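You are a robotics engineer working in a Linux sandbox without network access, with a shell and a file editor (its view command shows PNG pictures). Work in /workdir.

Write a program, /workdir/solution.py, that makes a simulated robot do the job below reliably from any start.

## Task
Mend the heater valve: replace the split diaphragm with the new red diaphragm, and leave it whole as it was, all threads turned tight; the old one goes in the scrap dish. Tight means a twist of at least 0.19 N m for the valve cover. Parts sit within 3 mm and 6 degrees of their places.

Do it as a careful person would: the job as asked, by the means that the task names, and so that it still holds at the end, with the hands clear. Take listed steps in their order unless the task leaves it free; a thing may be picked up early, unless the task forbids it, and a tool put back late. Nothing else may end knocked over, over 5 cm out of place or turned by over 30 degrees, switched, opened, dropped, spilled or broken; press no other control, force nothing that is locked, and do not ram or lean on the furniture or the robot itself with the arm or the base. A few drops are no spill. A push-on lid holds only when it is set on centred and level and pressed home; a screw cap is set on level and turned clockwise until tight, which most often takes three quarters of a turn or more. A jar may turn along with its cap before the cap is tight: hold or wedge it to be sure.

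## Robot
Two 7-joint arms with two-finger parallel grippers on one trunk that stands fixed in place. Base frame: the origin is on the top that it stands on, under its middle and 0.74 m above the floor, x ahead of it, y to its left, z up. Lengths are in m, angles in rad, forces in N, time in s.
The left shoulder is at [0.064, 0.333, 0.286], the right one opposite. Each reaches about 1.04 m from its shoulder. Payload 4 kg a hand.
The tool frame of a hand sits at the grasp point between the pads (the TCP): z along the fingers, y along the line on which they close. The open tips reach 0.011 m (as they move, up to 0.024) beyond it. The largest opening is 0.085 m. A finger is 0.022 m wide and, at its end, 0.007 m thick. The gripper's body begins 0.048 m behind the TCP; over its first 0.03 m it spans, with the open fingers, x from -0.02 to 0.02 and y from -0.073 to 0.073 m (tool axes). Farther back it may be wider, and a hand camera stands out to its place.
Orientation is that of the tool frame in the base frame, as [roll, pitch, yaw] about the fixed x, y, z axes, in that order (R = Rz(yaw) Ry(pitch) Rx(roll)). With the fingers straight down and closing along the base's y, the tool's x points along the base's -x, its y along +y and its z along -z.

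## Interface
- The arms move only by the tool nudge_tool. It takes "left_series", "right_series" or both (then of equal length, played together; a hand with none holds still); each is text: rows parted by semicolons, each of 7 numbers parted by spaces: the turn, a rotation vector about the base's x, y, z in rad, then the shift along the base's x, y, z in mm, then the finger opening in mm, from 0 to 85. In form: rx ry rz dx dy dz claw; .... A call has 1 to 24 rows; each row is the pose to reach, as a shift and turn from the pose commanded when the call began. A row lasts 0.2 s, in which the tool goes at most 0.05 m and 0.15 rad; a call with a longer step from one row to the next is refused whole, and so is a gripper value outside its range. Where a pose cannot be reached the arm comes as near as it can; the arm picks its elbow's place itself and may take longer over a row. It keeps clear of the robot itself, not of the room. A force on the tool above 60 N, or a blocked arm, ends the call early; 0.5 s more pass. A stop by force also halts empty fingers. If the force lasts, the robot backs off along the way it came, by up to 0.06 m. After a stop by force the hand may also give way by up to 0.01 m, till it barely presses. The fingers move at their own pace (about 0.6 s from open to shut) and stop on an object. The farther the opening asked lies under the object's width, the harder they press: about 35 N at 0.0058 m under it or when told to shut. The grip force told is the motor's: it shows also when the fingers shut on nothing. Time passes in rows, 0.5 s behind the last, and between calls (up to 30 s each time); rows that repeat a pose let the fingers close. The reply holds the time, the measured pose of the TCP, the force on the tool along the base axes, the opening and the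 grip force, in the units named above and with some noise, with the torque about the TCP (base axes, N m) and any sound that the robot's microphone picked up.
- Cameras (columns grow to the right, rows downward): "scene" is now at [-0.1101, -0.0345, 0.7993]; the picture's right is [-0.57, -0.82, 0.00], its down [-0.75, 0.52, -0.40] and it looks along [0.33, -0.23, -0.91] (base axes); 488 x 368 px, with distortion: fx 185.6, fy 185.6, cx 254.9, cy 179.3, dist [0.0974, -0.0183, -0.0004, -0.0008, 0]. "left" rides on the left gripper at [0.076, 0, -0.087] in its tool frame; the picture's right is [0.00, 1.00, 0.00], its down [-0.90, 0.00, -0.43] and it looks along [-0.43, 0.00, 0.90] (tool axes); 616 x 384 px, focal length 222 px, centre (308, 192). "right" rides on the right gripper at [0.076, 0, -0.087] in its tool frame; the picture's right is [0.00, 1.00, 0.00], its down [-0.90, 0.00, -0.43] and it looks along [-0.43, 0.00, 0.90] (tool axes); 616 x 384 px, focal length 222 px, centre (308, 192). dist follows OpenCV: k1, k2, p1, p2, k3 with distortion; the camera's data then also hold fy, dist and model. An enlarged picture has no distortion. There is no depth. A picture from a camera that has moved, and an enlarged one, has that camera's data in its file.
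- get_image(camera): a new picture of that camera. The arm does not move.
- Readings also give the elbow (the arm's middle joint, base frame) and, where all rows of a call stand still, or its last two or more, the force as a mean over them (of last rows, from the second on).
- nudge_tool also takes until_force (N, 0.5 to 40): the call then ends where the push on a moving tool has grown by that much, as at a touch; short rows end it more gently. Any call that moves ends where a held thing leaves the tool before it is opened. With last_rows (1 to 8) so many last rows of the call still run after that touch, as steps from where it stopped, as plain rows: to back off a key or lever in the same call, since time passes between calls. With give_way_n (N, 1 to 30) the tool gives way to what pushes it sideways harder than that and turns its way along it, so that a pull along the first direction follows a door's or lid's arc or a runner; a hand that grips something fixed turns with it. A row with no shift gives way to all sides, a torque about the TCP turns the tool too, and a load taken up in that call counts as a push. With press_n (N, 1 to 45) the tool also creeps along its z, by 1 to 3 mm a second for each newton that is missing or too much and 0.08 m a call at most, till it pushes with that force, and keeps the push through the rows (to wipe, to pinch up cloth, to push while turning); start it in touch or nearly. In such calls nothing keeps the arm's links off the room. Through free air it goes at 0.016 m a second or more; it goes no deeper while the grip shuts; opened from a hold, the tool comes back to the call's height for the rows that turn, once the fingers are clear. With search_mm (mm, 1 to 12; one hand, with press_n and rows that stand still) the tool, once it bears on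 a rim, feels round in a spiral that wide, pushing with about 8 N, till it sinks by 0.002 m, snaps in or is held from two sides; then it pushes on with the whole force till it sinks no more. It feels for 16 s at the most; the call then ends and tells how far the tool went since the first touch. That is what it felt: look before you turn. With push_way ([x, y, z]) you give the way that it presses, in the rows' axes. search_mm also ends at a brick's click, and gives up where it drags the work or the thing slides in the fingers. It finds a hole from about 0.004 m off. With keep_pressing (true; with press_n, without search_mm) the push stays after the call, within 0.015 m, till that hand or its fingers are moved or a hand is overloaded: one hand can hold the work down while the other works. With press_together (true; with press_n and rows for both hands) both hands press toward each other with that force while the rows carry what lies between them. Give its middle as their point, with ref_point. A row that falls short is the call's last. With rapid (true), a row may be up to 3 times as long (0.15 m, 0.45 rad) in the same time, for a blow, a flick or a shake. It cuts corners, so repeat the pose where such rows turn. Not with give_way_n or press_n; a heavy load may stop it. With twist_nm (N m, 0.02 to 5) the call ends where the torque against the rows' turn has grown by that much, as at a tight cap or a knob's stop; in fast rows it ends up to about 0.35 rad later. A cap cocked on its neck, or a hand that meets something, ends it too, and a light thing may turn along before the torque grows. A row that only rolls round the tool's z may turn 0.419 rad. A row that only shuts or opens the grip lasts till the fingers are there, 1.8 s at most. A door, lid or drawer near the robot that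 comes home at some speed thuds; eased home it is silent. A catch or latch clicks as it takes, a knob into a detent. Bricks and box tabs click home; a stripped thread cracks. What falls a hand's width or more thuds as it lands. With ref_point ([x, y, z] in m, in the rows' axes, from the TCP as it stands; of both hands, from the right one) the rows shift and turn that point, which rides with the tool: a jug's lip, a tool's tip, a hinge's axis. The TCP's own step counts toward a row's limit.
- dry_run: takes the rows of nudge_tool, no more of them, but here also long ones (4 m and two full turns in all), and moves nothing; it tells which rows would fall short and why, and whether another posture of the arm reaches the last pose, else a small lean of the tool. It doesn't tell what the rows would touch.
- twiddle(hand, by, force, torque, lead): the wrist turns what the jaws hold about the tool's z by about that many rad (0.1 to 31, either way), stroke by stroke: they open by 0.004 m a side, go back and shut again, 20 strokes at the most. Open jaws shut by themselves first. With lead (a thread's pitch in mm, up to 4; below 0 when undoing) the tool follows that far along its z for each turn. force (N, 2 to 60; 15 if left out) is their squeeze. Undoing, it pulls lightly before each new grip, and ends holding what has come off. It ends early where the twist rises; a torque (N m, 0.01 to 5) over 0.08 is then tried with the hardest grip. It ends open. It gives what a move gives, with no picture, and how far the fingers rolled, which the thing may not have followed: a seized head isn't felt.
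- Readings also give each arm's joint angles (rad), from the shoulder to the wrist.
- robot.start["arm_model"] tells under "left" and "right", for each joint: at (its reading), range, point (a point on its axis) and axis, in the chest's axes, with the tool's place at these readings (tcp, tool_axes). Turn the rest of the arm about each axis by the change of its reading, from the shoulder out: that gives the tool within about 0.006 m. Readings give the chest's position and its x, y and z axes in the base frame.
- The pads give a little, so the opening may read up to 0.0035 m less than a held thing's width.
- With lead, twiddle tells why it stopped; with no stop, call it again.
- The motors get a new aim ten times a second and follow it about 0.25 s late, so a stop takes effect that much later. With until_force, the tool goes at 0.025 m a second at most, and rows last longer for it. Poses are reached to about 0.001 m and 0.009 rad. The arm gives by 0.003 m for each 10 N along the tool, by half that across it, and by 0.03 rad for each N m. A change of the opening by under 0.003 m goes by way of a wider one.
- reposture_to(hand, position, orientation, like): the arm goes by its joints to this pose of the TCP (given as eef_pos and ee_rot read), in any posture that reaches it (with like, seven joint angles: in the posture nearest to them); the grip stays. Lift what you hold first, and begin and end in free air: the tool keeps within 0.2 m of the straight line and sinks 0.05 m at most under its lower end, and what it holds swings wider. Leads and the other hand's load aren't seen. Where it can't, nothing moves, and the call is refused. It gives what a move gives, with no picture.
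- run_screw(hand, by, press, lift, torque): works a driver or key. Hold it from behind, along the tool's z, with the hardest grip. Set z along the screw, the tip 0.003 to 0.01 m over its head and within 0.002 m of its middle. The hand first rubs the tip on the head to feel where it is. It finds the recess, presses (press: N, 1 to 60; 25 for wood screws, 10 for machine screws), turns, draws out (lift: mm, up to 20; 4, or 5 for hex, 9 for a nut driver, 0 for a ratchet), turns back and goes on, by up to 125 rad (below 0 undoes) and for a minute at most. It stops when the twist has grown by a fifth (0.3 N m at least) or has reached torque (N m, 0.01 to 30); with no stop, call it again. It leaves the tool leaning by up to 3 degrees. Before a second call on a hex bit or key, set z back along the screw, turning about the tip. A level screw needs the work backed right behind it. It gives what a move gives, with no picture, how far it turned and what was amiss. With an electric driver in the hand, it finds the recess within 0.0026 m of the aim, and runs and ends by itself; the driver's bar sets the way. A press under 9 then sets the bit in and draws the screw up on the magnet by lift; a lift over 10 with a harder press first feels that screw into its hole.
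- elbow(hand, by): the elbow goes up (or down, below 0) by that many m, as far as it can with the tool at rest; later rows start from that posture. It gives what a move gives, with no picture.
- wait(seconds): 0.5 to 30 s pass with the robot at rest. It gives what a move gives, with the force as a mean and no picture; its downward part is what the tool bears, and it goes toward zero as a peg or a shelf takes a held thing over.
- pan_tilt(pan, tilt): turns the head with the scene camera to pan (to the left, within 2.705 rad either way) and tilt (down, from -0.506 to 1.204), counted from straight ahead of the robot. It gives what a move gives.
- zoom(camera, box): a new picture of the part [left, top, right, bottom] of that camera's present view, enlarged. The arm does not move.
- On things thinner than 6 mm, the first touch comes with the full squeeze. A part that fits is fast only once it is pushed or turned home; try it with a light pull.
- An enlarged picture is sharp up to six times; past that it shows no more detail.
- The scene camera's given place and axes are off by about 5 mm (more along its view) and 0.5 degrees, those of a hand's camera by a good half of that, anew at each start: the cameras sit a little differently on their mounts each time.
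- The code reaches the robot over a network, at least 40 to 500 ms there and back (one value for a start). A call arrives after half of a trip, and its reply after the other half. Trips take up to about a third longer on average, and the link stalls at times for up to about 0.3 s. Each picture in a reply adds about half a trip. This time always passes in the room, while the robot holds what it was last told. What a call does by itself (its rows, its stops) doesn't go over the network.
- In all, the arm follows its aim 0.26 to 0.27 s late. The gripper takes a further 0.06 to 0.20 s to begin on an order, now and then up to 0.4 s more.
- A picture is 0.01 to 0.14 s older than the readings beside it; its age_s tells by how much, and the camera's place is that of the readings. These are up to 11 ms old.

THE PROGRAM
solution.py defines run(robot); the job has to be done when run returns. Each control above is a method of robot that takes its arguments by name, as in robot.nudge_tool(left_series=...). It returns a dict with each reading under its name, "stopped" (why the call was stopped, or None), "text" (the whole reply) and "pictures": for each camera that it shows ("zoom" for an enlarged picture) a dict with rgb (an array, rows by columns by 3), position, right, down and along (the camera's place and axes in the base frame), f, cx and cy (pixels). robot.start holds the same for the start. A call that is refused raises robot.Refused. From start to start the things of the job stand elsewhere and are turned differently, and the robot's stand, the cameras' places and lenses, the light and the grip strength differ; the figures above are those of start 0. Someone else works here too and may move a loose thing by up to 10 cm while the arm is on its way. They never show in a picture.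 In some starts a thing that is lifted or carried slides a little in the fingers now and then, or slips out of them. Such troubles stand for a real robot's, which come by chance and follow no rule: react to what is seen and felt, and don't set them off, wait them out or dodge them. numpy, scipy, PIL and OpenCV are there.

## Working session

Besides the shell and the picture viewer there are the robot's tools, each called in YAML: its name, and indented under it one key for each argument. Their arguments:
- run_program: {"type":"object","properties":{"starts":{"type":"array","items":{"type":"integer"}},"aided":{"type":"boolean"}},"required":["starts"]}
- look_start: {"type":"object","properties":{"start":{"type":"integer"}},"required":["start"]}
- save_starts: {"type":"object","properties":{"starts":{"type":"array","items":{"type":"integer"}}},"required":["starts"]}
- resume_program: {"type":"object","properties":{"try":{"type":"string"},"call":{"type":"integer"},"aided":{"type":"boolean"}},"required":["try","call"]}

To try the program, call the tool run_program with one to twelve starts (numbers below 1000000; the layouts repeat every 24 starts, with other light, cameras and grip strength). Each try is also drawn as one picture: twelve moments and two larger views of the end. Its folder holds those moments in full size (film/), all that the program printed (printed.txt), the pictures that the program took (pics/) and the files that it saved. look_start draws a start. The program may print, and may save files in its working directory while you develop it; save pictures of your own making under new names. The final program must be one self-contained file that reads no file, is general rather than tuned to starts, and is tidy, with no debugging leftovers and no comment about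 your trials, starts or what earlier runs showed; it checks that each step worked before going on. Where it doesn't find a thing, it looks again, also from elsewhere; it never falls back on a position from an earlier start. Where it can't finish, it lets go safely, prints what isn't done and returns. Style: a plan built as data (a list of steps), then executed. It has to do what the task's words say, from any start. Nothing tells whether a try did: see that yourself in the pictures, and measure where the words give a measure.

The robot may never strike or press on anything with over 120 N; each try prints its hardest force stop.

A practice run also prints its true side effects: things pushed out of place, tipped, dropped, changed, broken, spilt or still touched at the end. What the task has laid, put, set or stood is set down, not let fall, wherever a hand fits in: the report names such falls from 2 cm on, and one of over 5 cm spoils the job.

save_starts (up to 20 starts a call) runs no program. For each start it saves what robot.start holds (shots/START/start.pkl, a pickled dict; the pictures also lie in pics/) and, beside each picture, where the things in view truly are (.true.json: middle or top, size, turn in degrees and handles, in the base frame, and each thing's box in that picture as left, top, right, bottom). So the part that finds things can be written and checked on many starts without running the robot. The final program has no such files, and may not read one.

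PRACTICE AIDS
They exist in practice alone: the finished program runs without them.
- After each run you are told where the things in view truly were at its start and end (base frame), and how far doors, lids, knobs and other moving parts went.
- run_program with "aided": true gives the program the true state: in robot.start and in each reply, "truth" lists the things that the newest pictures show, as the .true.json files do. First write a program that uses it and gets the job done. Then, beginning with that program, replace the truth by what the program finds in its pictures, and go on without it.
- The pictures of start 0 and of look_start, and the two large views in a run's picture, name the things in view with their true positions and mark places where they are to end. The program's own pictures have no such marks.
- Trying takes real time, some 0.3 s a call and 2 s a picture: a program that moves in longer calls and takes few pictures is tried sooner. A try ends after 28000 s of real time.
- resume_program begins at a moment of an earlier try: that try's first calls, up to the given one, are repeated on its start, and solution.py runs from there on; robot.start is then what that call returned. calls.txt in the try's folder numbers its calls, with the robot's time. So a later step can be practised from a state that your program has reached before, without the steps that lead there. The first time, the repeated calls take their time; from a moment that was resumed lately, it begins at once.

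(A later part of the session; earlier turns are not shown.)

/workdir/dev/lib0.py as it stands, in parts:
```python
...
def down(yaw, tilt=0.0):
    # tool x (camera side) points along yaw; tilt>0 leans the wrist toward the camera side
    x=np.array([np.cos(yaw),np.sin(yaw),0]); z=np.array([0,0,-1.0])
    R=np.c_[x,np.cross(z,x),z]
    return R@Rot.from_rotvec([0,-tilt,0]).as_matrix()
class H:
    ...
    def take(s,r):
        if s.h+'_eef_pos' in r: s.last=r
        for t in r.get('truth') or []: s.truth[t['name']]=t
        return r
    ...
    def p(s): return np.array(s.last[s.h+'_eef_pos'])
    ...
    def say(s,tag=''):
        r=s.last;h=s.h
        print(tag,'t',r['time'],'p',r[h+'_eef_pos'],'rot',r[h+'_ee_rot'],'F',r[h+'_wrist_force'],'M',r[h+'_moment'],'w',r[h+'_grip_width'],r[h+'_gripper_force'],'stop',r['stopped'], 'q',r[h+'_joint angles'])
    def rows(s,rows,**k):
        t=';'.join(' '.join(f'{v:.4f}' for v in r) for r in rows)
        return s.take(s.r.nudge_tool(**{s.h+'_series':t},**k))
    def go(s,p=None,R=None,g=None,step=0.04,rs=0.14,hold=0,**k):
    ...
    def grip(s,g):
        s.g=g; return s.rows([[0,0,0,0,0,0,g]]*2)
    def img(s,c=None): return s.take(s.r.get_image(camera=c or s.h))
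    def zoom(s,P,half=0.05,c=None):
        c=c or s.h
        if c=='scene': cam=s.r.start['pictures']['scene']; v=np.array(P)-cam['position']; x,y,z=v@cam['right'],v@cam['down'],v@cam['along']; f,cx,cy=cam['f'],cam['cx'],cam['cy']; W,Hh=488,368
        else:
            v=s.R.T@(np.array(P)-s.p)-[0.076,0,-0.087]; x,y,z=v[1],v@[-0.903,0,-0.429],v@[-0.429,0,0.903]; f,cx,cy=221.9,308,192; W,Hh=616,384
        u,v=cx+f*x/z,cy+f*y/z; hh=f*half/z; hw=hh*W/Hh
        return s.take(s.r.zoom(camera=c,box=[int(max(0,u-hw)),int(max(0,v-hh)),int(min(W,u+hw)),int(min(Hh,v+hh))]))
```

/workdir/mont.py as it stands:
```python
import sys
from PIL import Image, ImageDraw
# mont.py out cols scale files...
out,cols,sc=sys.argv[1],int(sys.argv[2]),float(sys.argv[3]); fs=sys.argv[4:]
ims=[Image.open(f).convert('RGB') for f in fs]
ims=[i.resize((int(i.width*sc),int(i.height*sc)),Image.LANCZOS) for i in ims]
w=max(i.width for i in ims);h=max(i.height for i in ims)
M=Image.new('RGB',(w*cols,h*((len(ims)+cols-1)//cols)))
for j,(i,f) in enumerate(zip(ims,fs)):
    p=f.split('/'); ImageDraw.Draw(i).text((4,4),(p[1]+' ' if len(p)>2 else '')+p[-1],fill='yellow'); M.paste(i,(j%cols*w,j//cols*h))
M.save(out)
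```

View /workdir/pics/a.png

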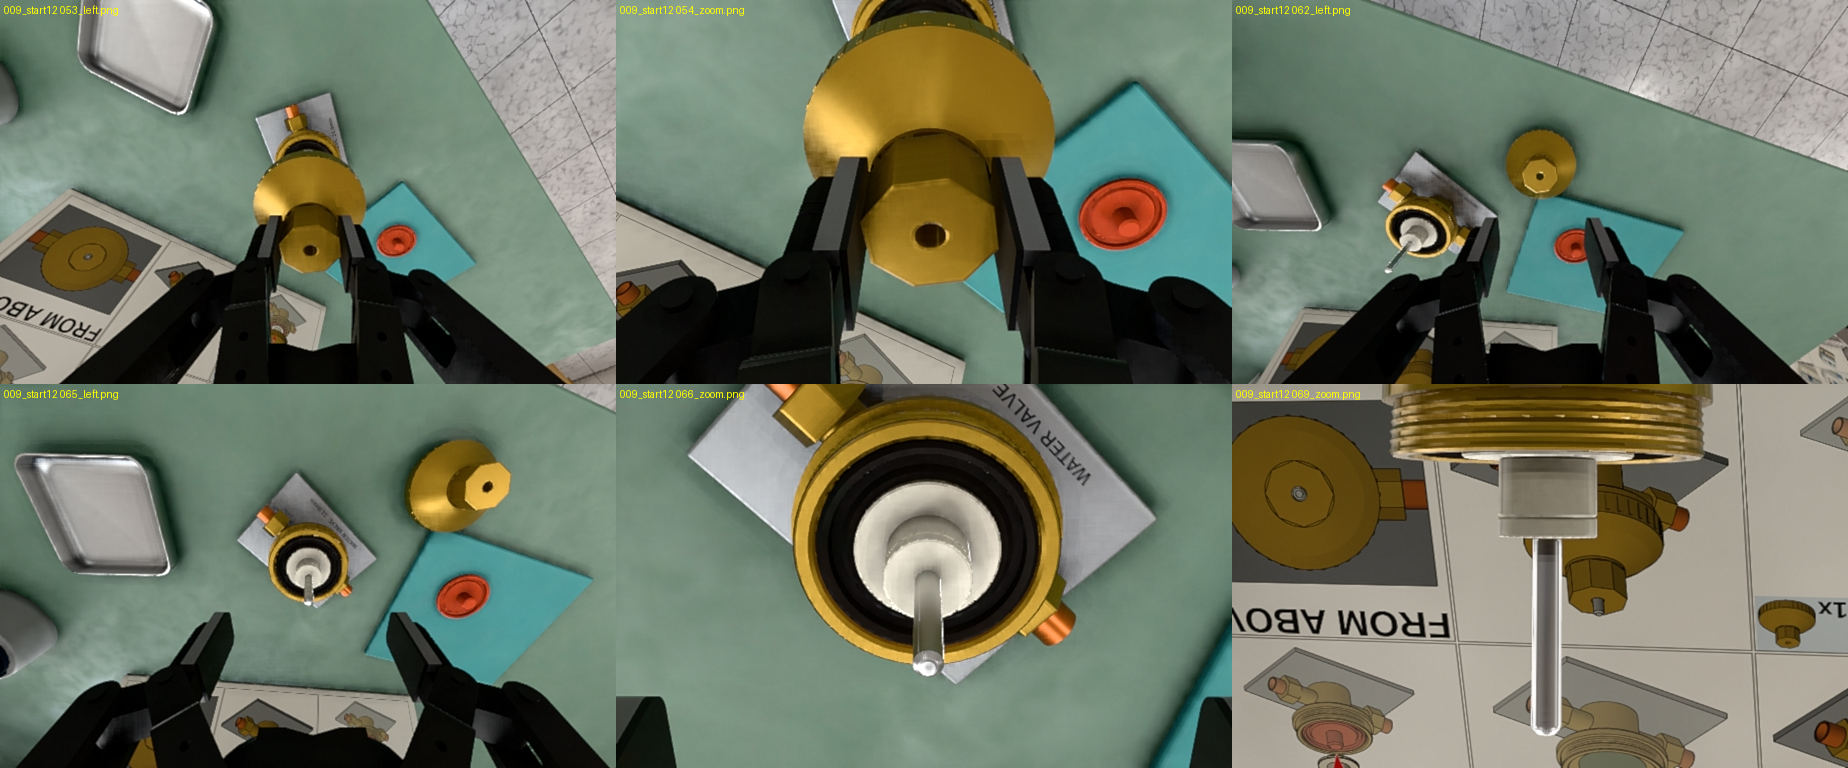

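```bash
cd /workdir; cat > dev/e6.py <<'E'
def run(robot):
    h=H(robot,'left'); V=np.array([0.3255,0.203,0]); h.g=85
    h.take(robot.wait(seconds=0.5)); h.say()
    R=down(np.pi/2+0.3)
    def ex(p,R=R,**k):
        h.go(p,R,hold=1,**k); h.go(p,R,hold=1)
    def pick(P,z,tag):
        ex(P+[0,0,z+0.04],g=35); h.zoom(P+[0,0,z-0.025],0.045)
        ex(P+[0,0,z],step=0.01); h.grip(0); h.say('grip '+tag)
        h.go(P+[0,0,z+0.025],step=0.005,hold=2); h.say('lift'); h.go(P+[0,0,0.16],hold=2); h.img(); h.zoom(h.p-[0,0,0.025],0.045)
    def place(P,z,tag):
        h.go(P+[0,0,0.16],R); ex(P+[0,0,z+0.022]); h.zoom(P+[0,0,z-0.02],0.045)
        h.go(P+[0,0,z-0.004],step=0.002,until_force=3,hold=1); h.say('place '+tag); h.grip(35); h.say('open')
        h.go(P+[0,0,0.16],hold=1); h.zoom(P+[0,0,z-0.03],0.045); print({k:(t.get('centre'),t.get('tilt')) for k,t in h.truth.items()})
    pick(V,0.099,'pin'); S=np.array([0.28,0.33,0]); place(S,0.099-0.053,'pin')
    pick(V,0.082,'old'); place(np.array([0.15,0.14,0]),0.082-0.05+0.004,'old') if 0 else place(np.array([0.56,0.13,0]),0.082-0.05+0.008,'old')
    ex(V+[0,0,0.13]); h.zoom(V+[0,0,0.055],0.04)
    pick(np.array([0.509,0.202,0]),0.082-0.05+0.008,'red'); place(V,0.082,'red')
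    S=np.array(h.truth['push pin']['centre'])*[1,1,0]
    pick(S,0.099-0.053,'pin'); place(V,0.099,'pin')
E
cat dev/lib0.py dev/e6.py > solution.py
```

```text
(no output)
```

resume_program:
  try: "009_start12"
  call: 55
  aided: true

```text
start 12: the program ran to its end; ended at 291 s after 76 calls; force stops 0; side effects: none; picture: runs/010_start12/film.png
truly, at the start (base frame, m): heater valve middle [0.326, 0.203, 0.028], turned 151.0 degrees; red diaphragm middle [0.509, 0.202, 0.017], turned 7.0 degrees; push pin middle [0.326, 0.203, 0.081], turned 151.0 degrees; valve cover middle [0.326, 0.203, 0.072], turned 151.0 degrees; scrap top [0.13, 0.176, 0.004], turned -164.0 degrees; heater valve leaflet middle [0.357, -0.107, 0.133], turned -169.0 degrees; repair mat middle [0.54, 0.175, 0.004], turned 180.0 degrees; scrap dish middle [0.13, 0.176, 0.01], turned -164.0 degrees
truly, at the end (base frame, m): heater valve middle [0.325, 0.203, 0.028], turned 152.0 degrees; red diaphragm middle [0.325, 0.203, 0.061], turned 7.0 degrees; push pin middle [0.326, 0.202, 0.083], turned 152.0 degrees; valve cover middle [0.43, 0.3, 0.031], turned -41.0 degrees; split diaphragm middle [0.559, 0.13, 0.017], turned 151.0 degrees; scrap top [0.13, 0.176, 0.004], turned -164.0 degrees; scrap dish middle [0.13, 0.176, 0.01], turned -164.0 degrees; heater valve leaflet middle [0.357, -0.107, 0.133], turned -169.0 degrees; repair mat middle [0.54, 0.175, 0.004], turned -180.0 degrees
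8] F [0.2, -0.5, 0.1] M [0.02, -0.03, -0.03] w 0.0142 20.9 stop None q [-0.044, 0.792, -0.489, 1.763, 0.524, 0.716, -2.604]
lift t 251.4 p [0.5087, 0.2021, 0.0646] rot [-3.14, 0.007, 1.878] F [0.8, -0.2, 0.2] M [-0.01, -0.01, 0.03] w 0.0142 21.0 stop None q [-0.058, 0.747, -0.511, 1.752, 0.489, 0.768, -2.576]
place red t 262.8 p [0.325, 0.2034, 0.0859] rot [-3.141, 0.0, 1.871] F [-0.5, 0.1, 0.2] M [-0.01, -0.01, 0.0] w 0.0142 20.9 stop stopped in row 11 (left hand): the force on the tool changed by as much as was asked; the commanded pose now lies on the row's line, as far along as the tool got q [0.075, 0.424, -0.471, 2.293, 0.403, 0.499, -2.737]
open t 264.2 p [0.3251, 0.2034, 0.0859] rot [-3.141, 0.0, 1.871] F [0.8, -0.1, -0.4] M [-0.01, -0.03, -0.01] w 0.0348 0.1 stop None q [0.073, 0.424, -0.471, 2.293, 0.403, 0.499, -2.737]
{'heater valve': ([0.325, 0.203, 0.028], 0), 'red diaphragm': ([0.325, 0.203, 0.061], 5), 'push pin': ([0.283, 0.329, 0.028], 0), 'valve cover': ([0.43, 0.3, 0.031], 6), 'scrap': (None, None), 'scrap dish': ([0.13, 0.176, 0.01], 0), 'heater valve leaflet': ([0.357, -0.107, 0.133], 0), 'repair mat': ([0.54, 0.175, 0.004], 0), 'split diaphragm': ([0.559, 0.13, 0.017], 0)}
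grip pin t 275.3 p [0.2842, 0.3279, 0.049] rot [-3.138, -0.002, 1.869] F [0.3, -0.1, -0.3] M [-0.01, -0.01, 0.0] w 0.0058 19.7 stop None q [-0.548, 0.559, -0.744, 2.531, 1.127, 0.408, -3.077]
lift t 277.6 p [0.2825, 0.3296, 0.0707] rot [-3.138, -0.002, 1.869] F [-0.3, -0.7, -0.3] M [-0.02, 0.0, 0.02] w 0.0058 19.8 stop None q [-0.593, 0.459, -0.766, 2.512, 0.843, 0.424, -2.787]
place pin t 287.3 p [0.3264, 0.2017, 0.1168] rot [3.137, 0.0, 1.869] F [-0.5, 0.1, -0.8] M [0.0, 0.01, -0.01] w 0.0058 19.3 stop stopped in row 4 (left hand): the force on the tool changed by as much as was asked; the commanded pose now lies on the row's line, as far along as the tool got q [-0.108, 0.384, -0.703, 2.248, 0.429, 0.635, -2.779]
open t 288.9 p [0.3265, 0.2017, 0.1169] rot [3.137, 0.0, 1.869] F [-0.6, -0.8, 0.4] M [-0.02, -0.01, -0.01] w 0.0348 0.0 stop None q [-0.108, 0.384, -0.703, 2.248, 0.429, 0.635, -2.779]
{'heater valve': ([0.325, 0.203, 0.028], 0), 'red diaphragm': ([0.325, 0.203, 0.061], 4), 'push pin': ([0.326, 0.202, 0.083], 4), 'valve cover': ([0.43, 0.3, 0.031], 6), 'scrap': (None, None), 'scrap dish': ([0.13, 0.176, 0.01], 0), 'heater valve leaflet': ([0.357, -0.107, 0.133], 0), 'repair mat': ([0.54, 0.175, 0.004], 0), 'split diaphragm': ([0.559, 0.13, 0.017], 0)}
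```

```bash
cd /workdir; d=$(ls -d runs/* | tail -1); cat $d/printed.txt | sed 's/ q \[.*//; s/stopped in row.*asked;.*/TOUCH/'; tail -1 $d/calls.txt;  python3 mont.py pics/a.png 4 0.75 $(ls $d/pics/*zoom.png | tail -17 | head -16)
```

```text
 t 180.3 p [0.3251, 0.2024, 0.1421] rot [3.141, 0.008, 1.864] F [-0.9, -0.8, -0.4] M [-0.01, 0.05, 0.03] w 0.0852 0.0 stop None
grip pin t 188.7 p [0.3259, 0.2032, 0.0993] rot [-3.14, -0.003, 1.871] F [0.2, -0.1, -0.6] M [0.01, -0.03, 0.03] w 0.0059 19.7 stop None
lift t 191.0 p [0.3247, 0.203, 0.1238] rot [-3.14, -0.003, 1.873] F [0.2, -0.7, 0.6] M [0.04, 0.0, -0.01] w 0.0059 19.6 stop None
place pin t 205.7 p [0.2835, 0.3292, 0.0482] rot [-3.13, -0.002, 1.874] F [-1.2, 0.1, -0.4] M [-0.01, 0.03, -0.03] w 0.0059 19.1 stop None
open t 207.2 p [0.2835, 0.3293, 0.0482] rot [-3.13, -0.002, 1.876] F [-0.4, -0.1, 0.3] M [0.0, 0.0, 0.01] w 0.0348 0.1 stop None
{'heater valve': ([0.325, 0.203, 0.028], 0), 'red diaphragm': ([0.509, 0.202, 0.017], 0), 'push pin': ([0.283, 0.329, 0.028], 0), 'valve cover': ([0.43, 0.3, 0.031], 6), 'scrap': (None, None), 'scrap dish': ([0.13, 0.176, 0.01], 0), 'heater valve leaflet': ([0.357, -0.107, 0.133], 0), 'repair mat': ([0.54, 0.175, 0.004], 0), 'split diaphragm': ([0.325, 0.203, 0.059], 0)}
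grip old t 217.8 p [0.3255, 0.2036, 0.0819] rot [-3.141, 0.005, 1.878] F [0.7, 0.6, -0.2] M [-0.02, -0.02, 0.02] w 0.0139 20.8 stop None
lift t 220.3 p [0.326, 0.2022, 0.1075] rot [-3.141, 0.005, 1.878] F [0.3, 0.6, -0.4] M [0.02, -0.02, 0.0] w 0.0139 20.9 stop None
place old t 232.2 p [0.5586, 0.1303, 0.0396] rot [3.14, 0.0, 1.87] F [-0.2, -0.3, 1.2] M [-0.01, 0.02, 0.02] w 0.0139 20.9 stop TOUCH
open t 234.0 p [0.5586, 0.1303, 0.0395] rot [3.14, 0.0, 1.87] F [0.8, -0.5, -0.1] M [-0.02, -0.01, 0.0] w 0.0348 0.1 stop None
{'heater valve': ([0.325, 0.203, 0.028], 0), 'red diaphragm': ([0.509, 0.202, 0.017], 0), 'push pin': ([0.283, 0.329, 0.028], 0), 'valve cover': ([0.43, 0.3, 0.031], 6), 'scrap': (None, None), 'scrap dish': ([0.13, 0.176, 0.01], 0), 'heater valve leaflet': ([0.357, -0.107, 0.133], 0), 'repair mat': ([0.54, 0.175, 0.004], 0), 'split diaphragm': ([0.559, 0.13, 0.017], 0)}
grip red t 249.2 p [0.5096, 0.202, 0.0402] rot [-3.14, 0.007, 1.878] F [0.2, -0.5, 0.1] M [0.02, -0.03, -0.03] w 0.0142 20.9 stop None
lift t 251.4 p [0.5087, 0.2021, 0.0646] rot [-3.14, 0.007, 1.878] F [0.8, -0.2, 0.2] M [-0.01, -0.01, 0.03] w 0.0142 21.0 stop None
place red t 262.8 p [0.325, 0.2034, 0.0859] rot [-3.141, 0.0, 1.871] F [-0.5, 0.1, 0.2] M [-0.01, -0.01, 0.0] w 0.0142 20.9 stop TOUCH
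open t 264.2 p [0.3251, 0.2034, 0.0859] rot [-3.141, 0.0, 1.871] F [0.8, -0.1, -0.4] M [-0.01, -0.03, -0.01] w 0.0348 0.1 stop None
{'heater valve': ([0.325, 0.203, 0.028], 0), 'red diaphragm': ([0.325, 0.203, 0.061], 5), 'push pin': ([0.283, 0.329, 0.028], 0), 'valve cover': ([0.43, 0.3, 0.031], 6), 'scrap': (None, None), 'scrap dish': ([0.13, 0.176, 0.01], 0), 'heater valve leaflet': ([0.357, -0.107, 0.133], 0), 'repair mat': ([0.54, 0.175, 0.004], 0), 'split diaphragm': ([0.559, 0.13, 0.017], 0)}
grip pin t 275.3 p [0.2842, 0.3279, 0.049] rot [-3.138, -0.002, 1.869] F [0.3, -0.1, -0.3] M [-0.01, -0.01, 0.0] w 0.0058 19.7 stop None
lift t 277.6 p [0.2825, 0.3296, 0.0707] rot [-3.138, -0.002, 1.869] F [-0.3, -0.7, -0.3] M [-0.02, 0.0, 0.02] w 0.0058 19.8 stop None
place pin t 287.3 p [0.3264, 0.2017, 0.1168] rot [3.137, 0.0, 1.869] F [-0.5, 0.1, -0.8] M [0.0, 0.01, -0.01] w 0.0058 19.3 stop TOUCH
open t 288.9 p [0.3265, 0.2017, 0.1169] rot [3.137, 0.0, 1.869] F [-0.6, -0.8, 0.4] M [-0.02, -0.01, -0.01] w 0.0348 0.0 stop None
{'heater valve': ([0.325, 0.203, 0.028], 0), 'red diaphragm': ([0.325, 0.203, 0.061], 4), 'push pin': ([0.326, 0.202, 0.083], 4), 'valve cover': ([0.43, 0.3, 0.031], 6), 'scrap': (None, None), 'scrap dish': ([0.13, 0.176, 0.01], 0), 'heater valve leaflet': ([0.357, -0.107, 0.133], 0), 'repair mat': ([0.54, 0.175, 0.004], 0), 'split diaphragm': ([0.559, 0.13, 0.017], 0)}
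131 290.8 s zoom
```

View /workdir/pics/a.png

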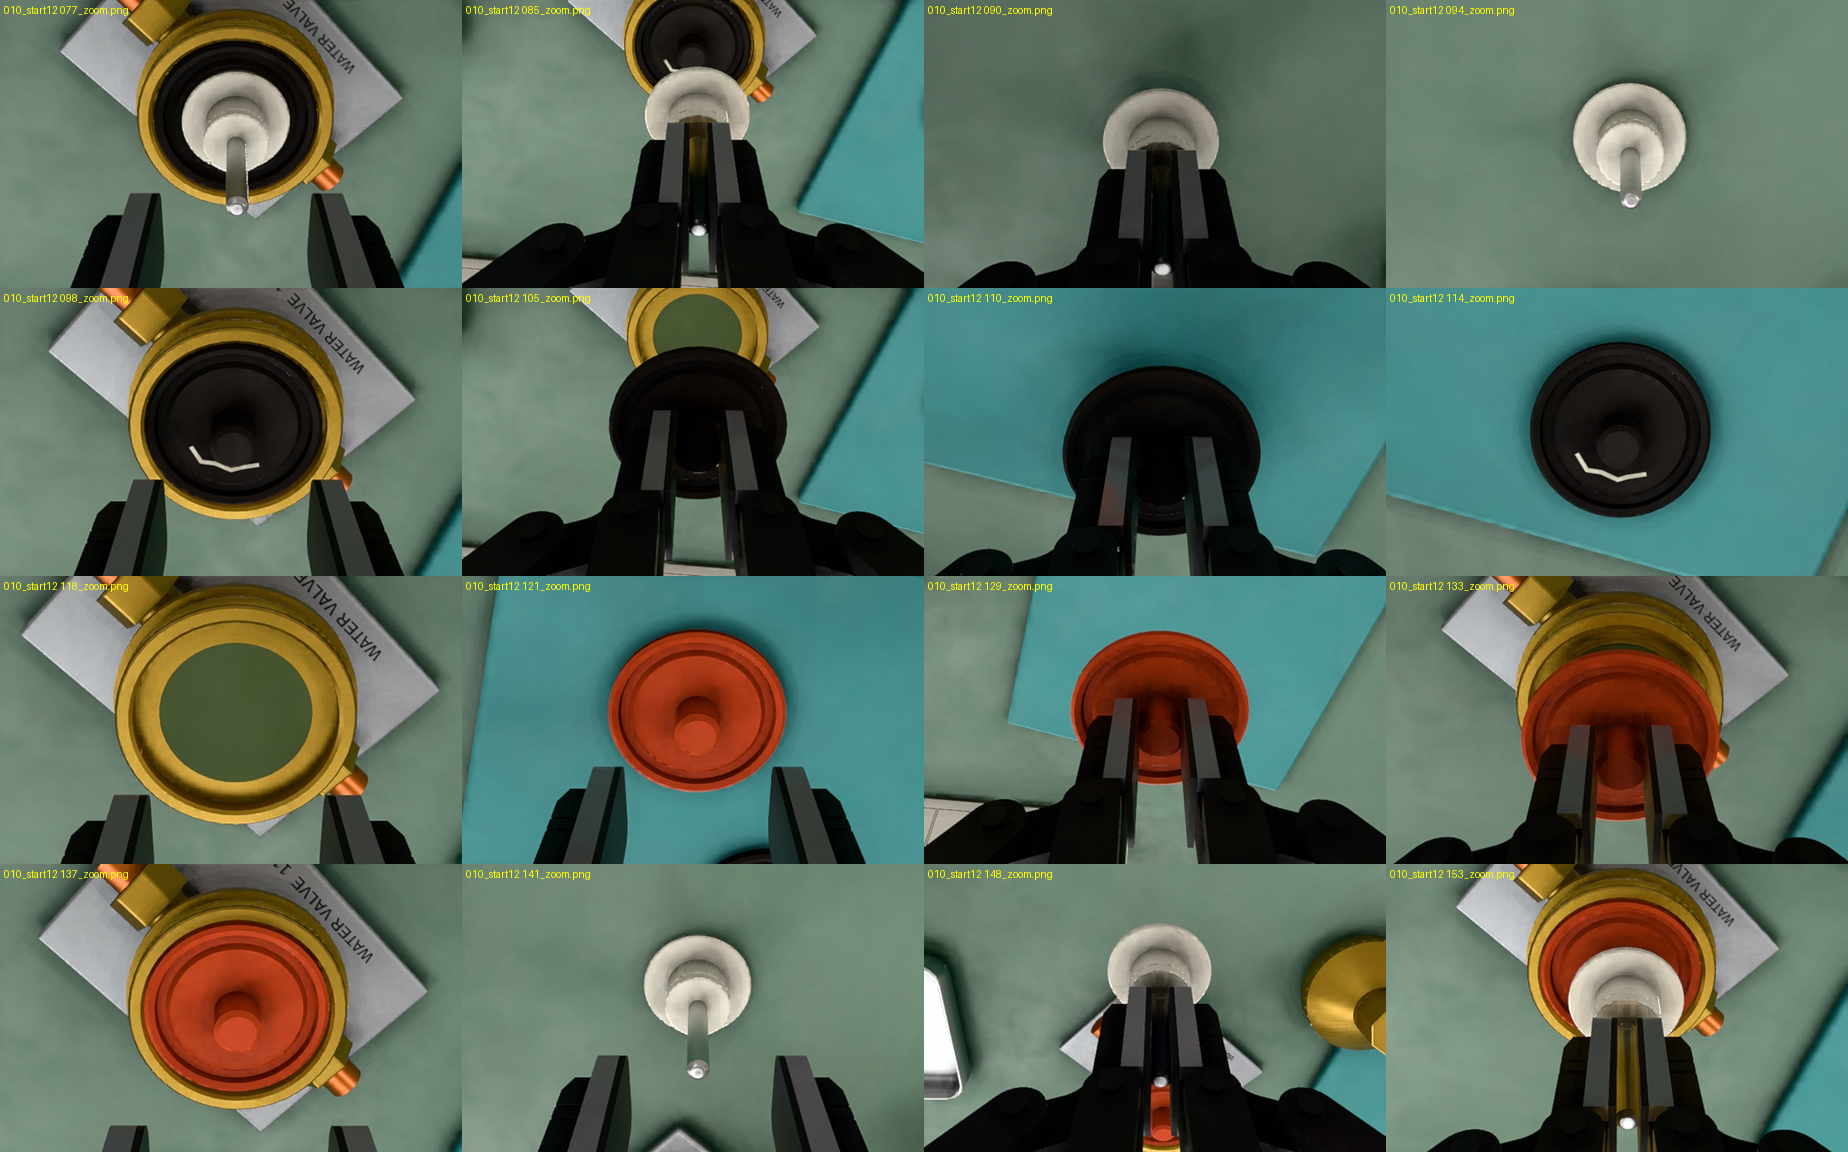

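```bash
cd /workdir; sed -n '34,42p' runs/009_start12/calls.txt; cat > dev/e7.py <<'E'
def run(robot):
    h=H(robot,'left'); V=np.array([0.326,0.2026,0]); h.g=0
    h.take(robot.wait(seconds=0.5)); h.say()
    def tr(): 
        h.zoom(h.p,0.06); print('   ',{k:(t.get('centre'),t.get('yaw'),t.get('tilt')) for k,t in h.truth.items() if k in('valve cover','heater valve','push pin')})
    yaw=2.349+0.5
    def ex(p,R,**k):
        h.go(p,R,hold=1,**k); h.go(p,R,hold=1)
    ex(V+[0,0,0.168],down(yaw))
    h.go(V+[0,0,0.125],down(yaw),step=0.003,until_force=3,hold=1); h.say('in')
    ex(V+[0,0,0.120],down(yaw)); h.say()
    h.go(V+[0,0,0.10],down(yaw),step=0.002,until_force=3,hold=1); h.say('down'); tr()
    h.rows([[0,0,0,0,0,-1,0]]*3); h.say('press')
    tot=0
    for s in range(8):
        for i in range(3):
            h.rows([[0,0,-0.131*k,0,0,-0.0417*k,0] for k in (1,2,3,4,5,6,6,6)],twist_nm=0.15); h.say(f'turn{s}.{i}')
            if h.last['stopped']: break
        tr()
        if h.last['stopped']: break
        h.grip(42); z=h.p[2]; ex(V+[0,0,z],down(yaw)); h.grip(0); h.say('regrip')
    for i in range(12):
        h.rows([[0,0,-0.02*k,0,0,0,0] for k in (1,2,2,2,2,2,2,2)]); h.say(f'tight{i}'); tr()
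E
cat dev/lib0.py dev/e7.py > solution.py
```

```text
34 149.3 s nudge_tool
35 149.6 s get_image
36 151.1 s wait
37 153.6 s nudge_tool
38 155.9 s nudge_tool
39 156.2 s get_image
40 156.8 s zoom
41 159.1 s nudge_tool
42 159.5 s get_image
```

resume_program:
  try: "009_start12"
  call: 38
  aided: true

```text
start 12: the program ran to its end; ended at 312 s after 84 calls; force stops 0; side effects: va cover is still touched; picture: runs/011_start12/film.png
truly, at the start (base frame, m): heater valve middle [0.326, 0.203, 0.028], turned 151.0 degrees; red diaphragm middle [0.509, 0.202, 0.017], turned 7.0 degrees; push pin middle [0.326, 0.203, 0.081], turned 151.0 degrees; valve cover middle [0.326, 0.203, 0.072], turned 151.0 degrees; scrap top [0.13, 0.176, 0.004], turned -164.0 degrees; heater valve leaflet middle [0.357, -0.107, 0.133], turned -169.0 degrees; repair mat middle [0.54, 0.175, 0.004], turned 180.0 degrees; scrap dish middle [0.13, 0.176, 0.01], turned -164.0 degrees
truly, at the end (base frame, m): heater valve middle [0.326, 0.202, 0.028], turned 146.0 degrees; red diaphragm middle [0.509, 0.202, 0.017], turned 7.0 degrees; push pin middle [0.326, 0.202, 0.081], turned 146.0 degrees; valve cover middle [0.326, 0.202, 0.072], turned -172.0 degrees; scrap top [0.13, 0.176, 0.004], turned -164.0 degrees; scrap dish middle [0.13, 0.176, 0.01], turned -164.0 degrees; repair mat middle [0.54, 0.175, 0.004], turned 180.0 degrees; heater valve leaflet middle [0.357, -0.107, 0.133], turned -169.0 degrees
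028], 152.0, 0), 'push pin': ([0.326, 0.202, 0.081], 152.0, 0), 'valve cover': ([0.325, 0.202, 0.072], -161.0, 0)}
tight5 t 293.8 p [0.3254, 0.2025, 0.1004] rot [3.14, -0.004, 1.075] F [0.2, 2.2, 0.0] M [0.04, 0.0, 0.32] w 0.0305 21.1 stop None q [0.86, 0.358, 0.522, 2.302, -0.335, 0.548, -1.152]
    {'heater valve': ([0.325, 0.202, 0.028], 152.0, 0), 'push pin': ([0.326, 0.202, 0.081], 152.0, 0), 'valve cover': ([0.325, 0.202, 0.072], -163.0, 0)}
tight6 t 296.7 p [0.3254, 0.2024, 0.1004] rot [3.14, -0.004, 1.035] F [1.0, 2.1, 0.5] M [0.04, -0.02, 0.31] w 0.0305 20.8 stop None q [0.853, 0.356, 0.511, 2.304, -0.326, 0.546, -1.122]
    {'heater valve': ([0.325, 0.202, 0.028], 152.0, 0), 'push pin': ([0.326, 0.202, 0.081], 152.0, 0), 'valve cover': ([0.325, 0.202, 0.072], -165.0, 0)}
tight7 t 299.5 p [0.3253, 0.2024, 0.1004] rot [3.138, -0.005, 0.996] F [2.0, -1.2, 0.6] M [-0.02, 0.0, 0.36] w 0.0305 21.0 stop None q [0.845, 0.354, 0.499, 2.306, -0.319, 0.541, -1.093]
    {'heater valve': ([0.325, 0.202, 0.028], 151.0, 0), 'push pin': ([0.326, 0.202, 0.081], 152.0, 0), 'valve cover': ([0.325, 0.202, 0.072], -167.0, 0)}
tight8 t 302.5 p [0.3255, 0.2027, 0.1003] rot [3.138, -0.005, 0.956] F [0.9, 0.7, 1.0] M [0.01, 0.02, 0.39] w 0.0313 20.9 stop None q [0.834, 0.353, 0.489, 2.304, -0.312, 0.541, -1.059]
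    {'heater valve': ([0.325, 0.202, 0.028], 151.0, 0), 'push pin': ([0.326, 0.202, 0.081], 151.0, 0), 'valve cover': ([0.325, 0.202, 0.072], -167.0, 0)}
tight9 t 305.6 p [0.3252, 0.2026, 0.1004] rot [-3.141, -0.005, 0.918] F [-0.5, -0.2, 0.2] M [-0.04, 0.01, 0.38] w 0.0313 20.8 stop None q [0.829, 0.353, 0.478, 2.304, -0.304, 0.541, -1.031]
    {'heater valve': ([0.325, 0.202, 0.028], 150.0, 0), 'push pin': ([0.325, 0.202, 0.081], 150.0, 0), 'valve cover': ([0.325, 0.202, 0.072], -169.0, 0)}
tight10 t 308.5 p [0.3252, 0.2028, 0.1004] rot [-3.14, -0.003, 0.869] F [-2.1, 1.3, 0.6] M [-0.03, 0.02, 0.22] w 0.0313 20.8 stop None q [0.815, 0.353, 0.463, 2.3, -0.295, 0.545, -0.991]
    {'heater valve': ([0.325, 0.202, 0.028], 148.0, 0), 'push pin': ([0.325, 0.202, 0.081], 148.0, 0), 'valve cover': ([0.325, 0.202, 0.072], -171.0, 0)}
tight11 t 311.4 p [0.326, 0.2028, 0.1002] rot [-3.14, -0.007, 0.834] F [-1.2, 3.7, -0.5] M [0.03, -0.02, 0.35] w 0.0313 20.7 stop None q [0.81, 0.351, 0.456, 2.299, -0.286, 0.541, -0.969]
    {'heater valve': ([0.326, 0.202, 0.028], 146.0, 0), 'push pin': ([0.326, 0.202, 0.081], 146.0, 0), 'valve cover': ([0.326, 0.202, 0.072], -172.0, 0)}
```

```bash
cd /workdir; d=$(ls -d runs/* | tail -1); cat $d/printed.txt | sed 's/ q \[.*//; s/stopped in row.*asked;.*/TOUCH/'; tail -1 $d/calls.txt
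```

```text
 t 156.9 p [0.3267, 0.2028, 0.1871] rot [3.14, -0.007, 2.349] F [-0.8, -0.4, -1.7] M [0.05, 0.03, -0.01] w 0.0325 21.1 stop None
in t 164.1 p [0.3257, 0.2015, 0.1254] rot [3.14, 0.002, 2.854] F [0.1, -0.2, -1.7] M [0.02, 0.01, -0.02] w 0.0325 20.7 stop None
 t 166.6 p [0.3266, 0.2024, 0.1204] rot [-3.138, 0.004, 2.846] F [-0.8, -0.6, -1.3] M [0.01, -0.03, 0.03] w 0.0325 20.7 stop None
down t 169.0 p [0.3256, 0.2025, 0.1076] rot [-3.138, 0.004, 2.848] F [-1.7, 0.1, -3.7] M [-0.03, 0.03, 0.0] w 0.0325 21.3 stop TOUCH
    {'heater valve': ([0.325, 0.203, 0.028], 152.0, 0), 'push pin': ([0.326, 0.202, 0.081], 152.0, 0), 'valve cover': ([0.325, 0.203, 0.077], 15.0, 0)}
press t 170.9 p [0.3256, 0.2025, 0.1076] rot [-3.138, 0.004, 2.846] F [-0.8, 1.2, 0.2] M [0.05, -0.01, -0.02] w 0.0325 20.6 stop None
turn0.0 t 173.4 p [0.3254, 0.2024, 0.1073] rot [3.141, 0.005, 2.068] F [0.0, 0.8, -0.4] M [-0.03, 0.06, -0.06] w 0.0325 20.6 stop None
turn0.1 t 175.8 p [0.3255, 0.2024, 0.1069] rot [-3.142, -0.002, 1.276] F [0.5, 0.6, 0.2] M [0.01, 0.01, -0.01] w 0.0325 20.9 stop None
turn0.2 t 178.3 p [0.3253, 0.2025, 0.1067] rot [-3.141, -0.002, 0.494] F [-2.8, 1.4, -0.7] M [-0.04, -0.02, 0.04] w 0.0325 20.9 stop None
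    {'heater valve': ([0.325, 0.203, 0.028], 152.0, 0), 'push pin': ([0.326, 0.202, 0.081], 152.0, 0), 'valve cover': ([0.325, 0.203, 0.077], -120.0, 0)}
regrip t 187.6 p [0.326, 0.2024, 0.1058] rot [-3.138, -0.005, 2.848] F [-0.5, -2.5, 0.8] M [0.02, 0.04, -0.03] w 0.0322 20.6 stop None
turn1.0 t 190.1 p [0.3258, 0.2023, 0.1056] rot [-3.138, -0.004, 2.065] F [-2.9, -3.8, 1.7] M [-0.01, -0.06, 0.03] w 0.0322 20.6 stop None
turn1.1 t 192.6 p [0.3255, 0.2025, 0.1053] rot [-3.138, -0.002, 1.278] F [-2.0, -1.6, 0.0] M [-0.04, 0.1, -0.03] w 0.0322 20.9 stop None
turn1.2 t 195.0 p [0.3266, 0.2033, 0.1051] rot [-3.138, 0.0, 0.491] F [0.5, 1.0, 0.7] M [-0.04, 0.0, -0.03] w 0.0308 20.7 stop None
    {'heater valve': ([0.325, 0.202, 0.028], 152.0, 0), 'push pin': ([0.326, 0.202, 0.081], 152.0, 0), 'valve cover': ([0.325, 0.202, 0.076], 118.0, 0)}
regrip t 204.3 p [0.3252, 0.2023, 0.1045] rot [3.142, 0.004, 2.847] F [0.1, -0.4, 0.0] M [0.04, -0.02, -0.05] w 0.0305 20.5 stop None
turn2.0 t 206.8 p [0.3253, 0.2025, 0.1042] rot [3.141, 0.004, 2.061] F [0.0, -0.6, 0.0] M [-0.02, -0.02, -0.02] w 0.0305 21.4 stop None
turn2.1 t 209.3 p [0.3255, 0.2025, 0.104] rot [3.142, 0.003, 1.273] F [0.9, 0.9, -0.2] M [0.01, -0.02, -0.04] w 0.0305 20.7 stop None
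turn2.2 t 211.7 p [0.3257, 0.2026, 0.1034] rot [3.14, 0.004, 0.487] F [2.4, -0.8, 0.3] M [0.02, 0.08, 0.05] w 0.0305 20.7 stop None
    {'heater valve': ([0.325, 0.202, 0.028], 152.0, 0), 'push pin': ([0.326, 0.202, 0.081], 152.0, 0), 'valve cover': ([0.325, 0.202, 0.075], -17.0, 0)}
regrip t 221.0 p [0.325, 0.2026, 0.1043] rot [-3.138, 0.0, 2.85] F [0.1, -1.5, 0.6] M [-0.05, 0.0, 0.01] w 0.0306 20.6 stop None
turn3.0 t 223.5 p [0.3252, 0.2027, 0.104] rot [-3.138, 0.0, 2.058] F [-0.7, -0.5, 2.6] M [0.0, 0.04, 0.06] w 0.0306 21.0 stop None
turn3.1 t 226.0 p [0.3255, 0.2027, 0.1038] rot [-3.138, 0.0, 1.276] F [-0.3, -0.2, 0.0] M [0.03, -0.02, -0.01] w 0.0306 20.6 stop None
turn3.2 t 228.4 p [0.3255, 0.2024, 0.1035] rot [-3.138, 0.0, 0.488] F [-0.2, 0.0, 2.5] M [0.03, 0.0, 0.02] w 0.0306 21.2 stop None
    {'heater valve': ([0.325, 0.202, 0.028], 152.0, 0), 'push pin': ([0.326, 0.202, 0.081], 152.0, 0), 'valve cover': ([0.325, 0.202, 0.075], -152.0, 0)}
regrip t 237.6 p [0.3264, 0.2021, 0.102] rot [-3.138, -0.002, 2.85] F [-0.9, -1.2, 0.6] M [0.01, -0.01, -0.04] w 0.0305 21.0 stop None
turn4.0 t 240.1 p [0.3258, 0.2015, 0.1017] rot [-3.138, -0.002, 2.059] F [-1.9, -2.9, 0.0] M [0.03, 0.0, 0.04] w 0.0305 20.5 stop None
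turn4.1 t 242.5 p [0.3251, 0.2014, 0.1015] rot [-3.138, 0.0, 1.272] F [-3.1, -1.4, 0.2] M [0.0, -0.08, 0.02] w 0.0305 20.7 stop None
turn4.2 t 244.9 p [0.3246, 0.2019, 0.1012] rot [-3.138, 0.003, 0.487] F [-5.1, -1.2, 1.3] M [-0.06, -0.04, 0.02] w 0.0305 20.9 stop None
    {'heater valve': ([0.325, 0.202, 0.028], 152.0, 0), 'push pin': ([0.326, 0.202, 0.081], 152.0, 0), 'valve cover': ([0.325, 0.202, 0.074], 73.0, 0)}
regrip t 254.6 p [0.3257, 0.2021, 0.1012] rot [-3.138, 0.0, 2.843] F [-0.7, -0.6, 3.1] M [0.04, -0.06, -0.03] w 0.0303 20.2 stop None
turn5.0 t 257.0 p [0.3257, 0.202, 0.101] rot [-3.138, 0.0, 2.058] F [-0.3, -3.9, 0.4] M [0.04, -0.01, 0.0] w 0.0303 21.2 stop None
turn5.1 t 259.4 p [0.3255, 0.2019, 0.1007] rot [-3.138, 0.0, 1.272] F [-1.1, 0.2, -0.7] M [0.02, 0.0, -0.05] w 0.0303 21.0 stop None
turn5.2 t 261.9 p [0.3254, 0.2021, 0.1007] rot [-3.138, 0.0, 0.49] F [-0.7, 1.2, -0.5] M [-0.02, 0.0, -0.03] w 0.0303 20.8 stop None
    {'heater valve': ([0.325, 0.202, 0.028], 152.0, 0), 'push pin': ([0.326, 0.202, 0.081], 152.0, 0), 'valve cover': ([0.325, 0.202, 0.073], -62.0, 0)}
regrip t 271.1 p [0.3253, 0.2019, 0.1009] rot [3.138, -0.003, 2.847] F [-0.6, -2.5, -0.3] M [0.07, -0.03, 0.02] w 0.0305 21.3 stop None
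turn6.0 t 273.5 p [0.3253, 0.202, 0.1006] rot [3.138, -0.002, 2.063] F [-0.9, -3.1, 0.2] M [-0.04, -0.04, 0.04] w 0.0305 21.0 stop None
turn6.1 t 275.9 p [0.3254, 0.2023, 0.1004] rot [3.14, -0.002, 1.297] F [-1.5, 0.3, -0.9] M [-0.02, 0.01, -0.26] w 0.0305 21.0 stop TOUCH
    {'heater valve': ([0.325, 0.202, 0.028], 152.0, 0), 'push pin': ([0.326, 0.202, 0.081], 152.0, 0), 'valve cover': ([0.325, 0.202, 0.073], -151.0, 0)}
tight0 t 278.9 p [0.3254, 0.2023, 0.1004] rot [3.14, -0.002, 1.27] F [0.2, -1.1, 0.5] M [-0.05, 0.0, 0.24] w 0.0305 20.8 stop None
    {'heater valve': ([0.325, 0.202, 0.028], 152.0, 0), 'push pin': ([0.326, 0.202, 0.081], 152.0, 0), 'valve cover': ([0.325, 0.202, 0.073], -152.0, 0)}
tight1 t 281.9 p [0.3254, 0.2023, 0.1004] rot [3.14, -0.002, 1.231] F [0.6, 0.0, 0.2] M [0.01, 0.04, 0.26] w 0.0305 20.4 stop None
    {'heater valve': ([0.325, 0.202, 0.028], 152.0, 0), 'push pin': ([0.326, 0.202, 0.081], 152.0, 0), 'valve cover': ([0.325, 0.202, 0.072], -154.0, 0)}
tight2 t 284.8 p [0.3254, 0.2023, 0.1004] rot [3.14, -0.002, 1.194] F [-0.4, 0.3, -0.2] M [0.01, -0.01, 0.21] w 0.0305 20.6 stop None
    {'heater valve': ([0.325, 0.202, 0.028], 152.0, 0), 'push pin': ([0.326, 0.202, 0.081], 152.0, 0), 'valve cover': ([0.325, 0.202, 0.072], -157.0, 0)}
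tight3 t 287.8 p [0.3254, 0.2023, 0.1004] rot [3.14, -0.002, 1.15] F [0.4, -1.3, 0.1] M [0.02, 0.02, 0.35] w 0.0305 20.7 stop None
    {'heater valve': ([0.325, 0.202, 0.028], 152.0, 0), 'push pin': ([0.326, 0.202, 0.081], 152.0, 0), 'valve cover': ([0.325, 0.202, 0.072], -159.0, 0)}
tight4 t 290.7 p [0.3254, 0.2025, 0.1004] rot [3.14, -0.002, 1.112] F [-0.4, -0.5, 0.1] M [0.04, 0.01, 0.31] w 0.0305 21.1 stop None
    {'heater valve': ([0.325, 0.202, 0.028], 152.0, 0), 'push pin': ([0.326, 0.202, 0.081], 152.0, 0), 'valve cover': ([0.325, 0.202, 0.072], -161.0, 0)}
tight5 t 293.8 p [0.3254, 0.2025, 0.1004] rot [3.14, -0.004, 1.075] F [0.2, 2.2, 0.0] M [0.04, 0.0, 0.32] w 0.0305 21.1 stop None
    {'heater valve': ([0.325, 0.202, 0.028], 152.0, 0), 'push pin': ([0.326, 0.202, 0.081], 152.0, 0), 'valve cover': ([0.325, 0.202, 0.072], -163.0, 0)}
tight6 t 296.7 p [0.3254, 0.2024, 0.1004] rot [3.14, -0.004, 1.035] F [1.0, 2.1, 0.5] M [0.04, -0.02, 0.31] w 0.0305 20.8 stop None
    {'heater valve': ([0.325, 0.202, 0.028], 152.0, 0), 'push pin': ([0.326, 0.202, 0.081], 152.0, 0), 'valve cover': ([0.325, 0.202, 0.072], -165.0, 0)}
tight7 t 299.5 p [0.3253, 0.2024, 0.1004] rot [3.138, -0.005, 0.996] F [2.0, -1.2, 0.6] M [-0.02, 0.0, 0.36] w 0.0305 21.0 stop None
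    {'heater valve': ([0.325, 0.202, 0.028], 151.0, 0), 'push pin': ([0.326, 0.202, 0.081], 152.0, 0), 'valve cover': ([0.325, 0.202, 0.072], -167.0, 0)}
tight8 t 302.5 p [0.3255, 0.2027, 0.1003] rot [3.138, -0.005, 0.956] F [0.9, 0.7, 1.0] M [0.01, 0.02, 0.39] w 0.0313 20.9 stop None
    {'heater valve': ([0.325, 0.202, 0.028], 151.0, 0), 'push pin': ([0.326, 0.202, 0.081], 151.0, 0), 'valve cover': ([0.325, 0.202, 0.072], -167.0, 0)}
tight9 t 305.6 p [0.3252, 0.2026, 0.1004] rot [-3.141, -0.005, 0.918] F [-0.5, -0.2, 0.2] M [-0.04, 0.01, 0.38] w 0.0313 20.8 stop None
    {'heater valve': ([0.325, 0.202, 0.028], 150.0, 0), 'push pin': ([0.325, 0.202, 0.081], 150.0, 0), 'valve cover': ([0.325, 0.202, 0.072], -169.0, 0)}
tight10 t 308.5 p [0.3252, 0.2028, 0.1004] rot [-3.14, -0.003, 0.869] F [-2.1, 1.3, 0.6] M [-0.03, 0.02, 0.22] w 0.0313 20.8 stop None
    {'heater valve': ([0.325, 0.202, 0.028], 148.0, 0), 'push pin': ([0.325, 0.202, 0.081], 148.0, 0), 'valve cover': ([0.325, 0.202, 0.072], -171.0, 0)}
tight11 t 311.4 p [0.326, 0.2028, 0.1002] rot [-3.14, -0.007, 0.834] F [-1.2, 3.7, -0.5] M [0.03, -0.02, 0.35] w 0.0313 20.7 stop None
    {'heater valve': ([0.326, 0.202, 0.028], 146.0, 0), 'push pin': ([0.326, 0.202, 0.081], 146.0, 0), 'valve cover': ([0.326, 0.202, 0.072], -172.0, 0)}
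122 311.7 s zoom
```

```bash
cd /workdir; cat > dev/e8.py <<'E'
class T(H):
    def __init__(s,robot,hand):
        super().__init__(robot,hand); s.cp=s.p; s.cR=s.R
    def path(s,poses,g=None,**k):
        if g is not None: s.g=g
        for i in range(0,len(poses),24):
            ch=poses[i:i+24]
            r=s.rows([[*Rot.from_matrix(R@s.cR.T).as_rotvec(),*((p-s.cp)*1000),s.g] for p,R in ch],**k)
            s.cp,s.cR=ch[-1]
            if r['stopped']: s.cp,s.cR=s.p,s.R; break
    def to(s,p,R=None,g=None,step=0.04,rs=0.12,hold=0,**k):
        R=s.cR if R is None else R; p=np.array(p,float); d=p-s.cp; w=Rot.from_matrix(R@s.cR.T).as_rotvec()
        n=int(max(1,np.ceil(np.linalg.norm(d)/step),np.ceil(np.linalg.norm(w)/rs)))
        s.path([(s.cp+d*min(1,i/n),Rot.from_rotvec(w*min(1,i/n)).as_matrix()@s.cR) for i in range(1,n+1+hold)],g,**k)
    def err(s,tag=''):
        print(tag,'t',s.last['time'],'e',np.round((s.p-s.cp)*1000,1),np.round(Rot.from_matrix(s.R@s.cR.T).as_rotvec()*1000),'F',s.last[s.h+'_wrist_force'],s.last[s.h+'_moment'][2],s.last[s.h+'_grip_width'],s.last[s.h+'_joint angles'],(s.last['stopped'] or '')[:150])
def run(robot):
    h=T(robot,'left'); V=np.array(h.truth['heater valve']['centre']); V[2]=0; az=np.arctan2(V[1]-0.33,V[0]-0.06); print('az',az, h.truth['valve cover'])
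    def tr(): 
        h.zoom(h.p,0.06); print('   ',{k:(t.get('centre'),t.get('yaw'),t.get('tilt')) for k,t in h.truth.items() if k in('valve cover','heater valve')})
    h.to([0.36,0.33,0.3],down(az+2)); h.err(); h.to([0.36,0.33,0.3],down(az)); h.err()
    t=np.radians(30)
    h.to(V+[0,0,0.2],down(az,t)); h.err(); h.img()
    h.to(V+[0,0,0.14],down(az,t)); h.err()
    for i in range(6): h.to(h.cp-[0,0,0.002]); h.err('dz')
    for i in range(5): h.to(h.cp+[0.0003,0,0]); h.err('dx')
    for i in range(5): h.to(h.cp-[0.0003,0,0]); h.err('-dx')
    h.take(robot.wait(seconds=2)); h.err('wait')
    c=np.radians(h.truth['valve cover']['yaw']); y0=az-1.0; y0+=(c-y0+np.pi/8)%(np.pi/4)-np.pi/8
    P=V+[0,0,0.104]
    def tcp(y): return P+0.006*np.array([np.cos(y),np.sin(y),0])
    h.to(V+[0,0,0.14],down(y0,t),g=45); h.err()
    h.to(tcp(y0),down(y0,t),step=0.01); h.err()
    for s in range(3):
        h.grip(0); h.err('grip'); h.img()
        for j in range(2):
            ys=y0+(j+np.arange(1,9)/8)*np.pi/4; h.path([(tcp(y)+[0,0,(y-y0)*0.002/6.28],down(y,t)) for y in ys]); h.err('stroke')
        tr(); h.grip(45); P[2]+=0.0005
        h.path([(tcp(y),down(y,t)) for y in y0+np.pi/2*np.arange(11,-1,-1)/12]); h.err('back')
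E
cat dev/lib0.py dev/e8.py > solution.py
```

```text
(no output)
```

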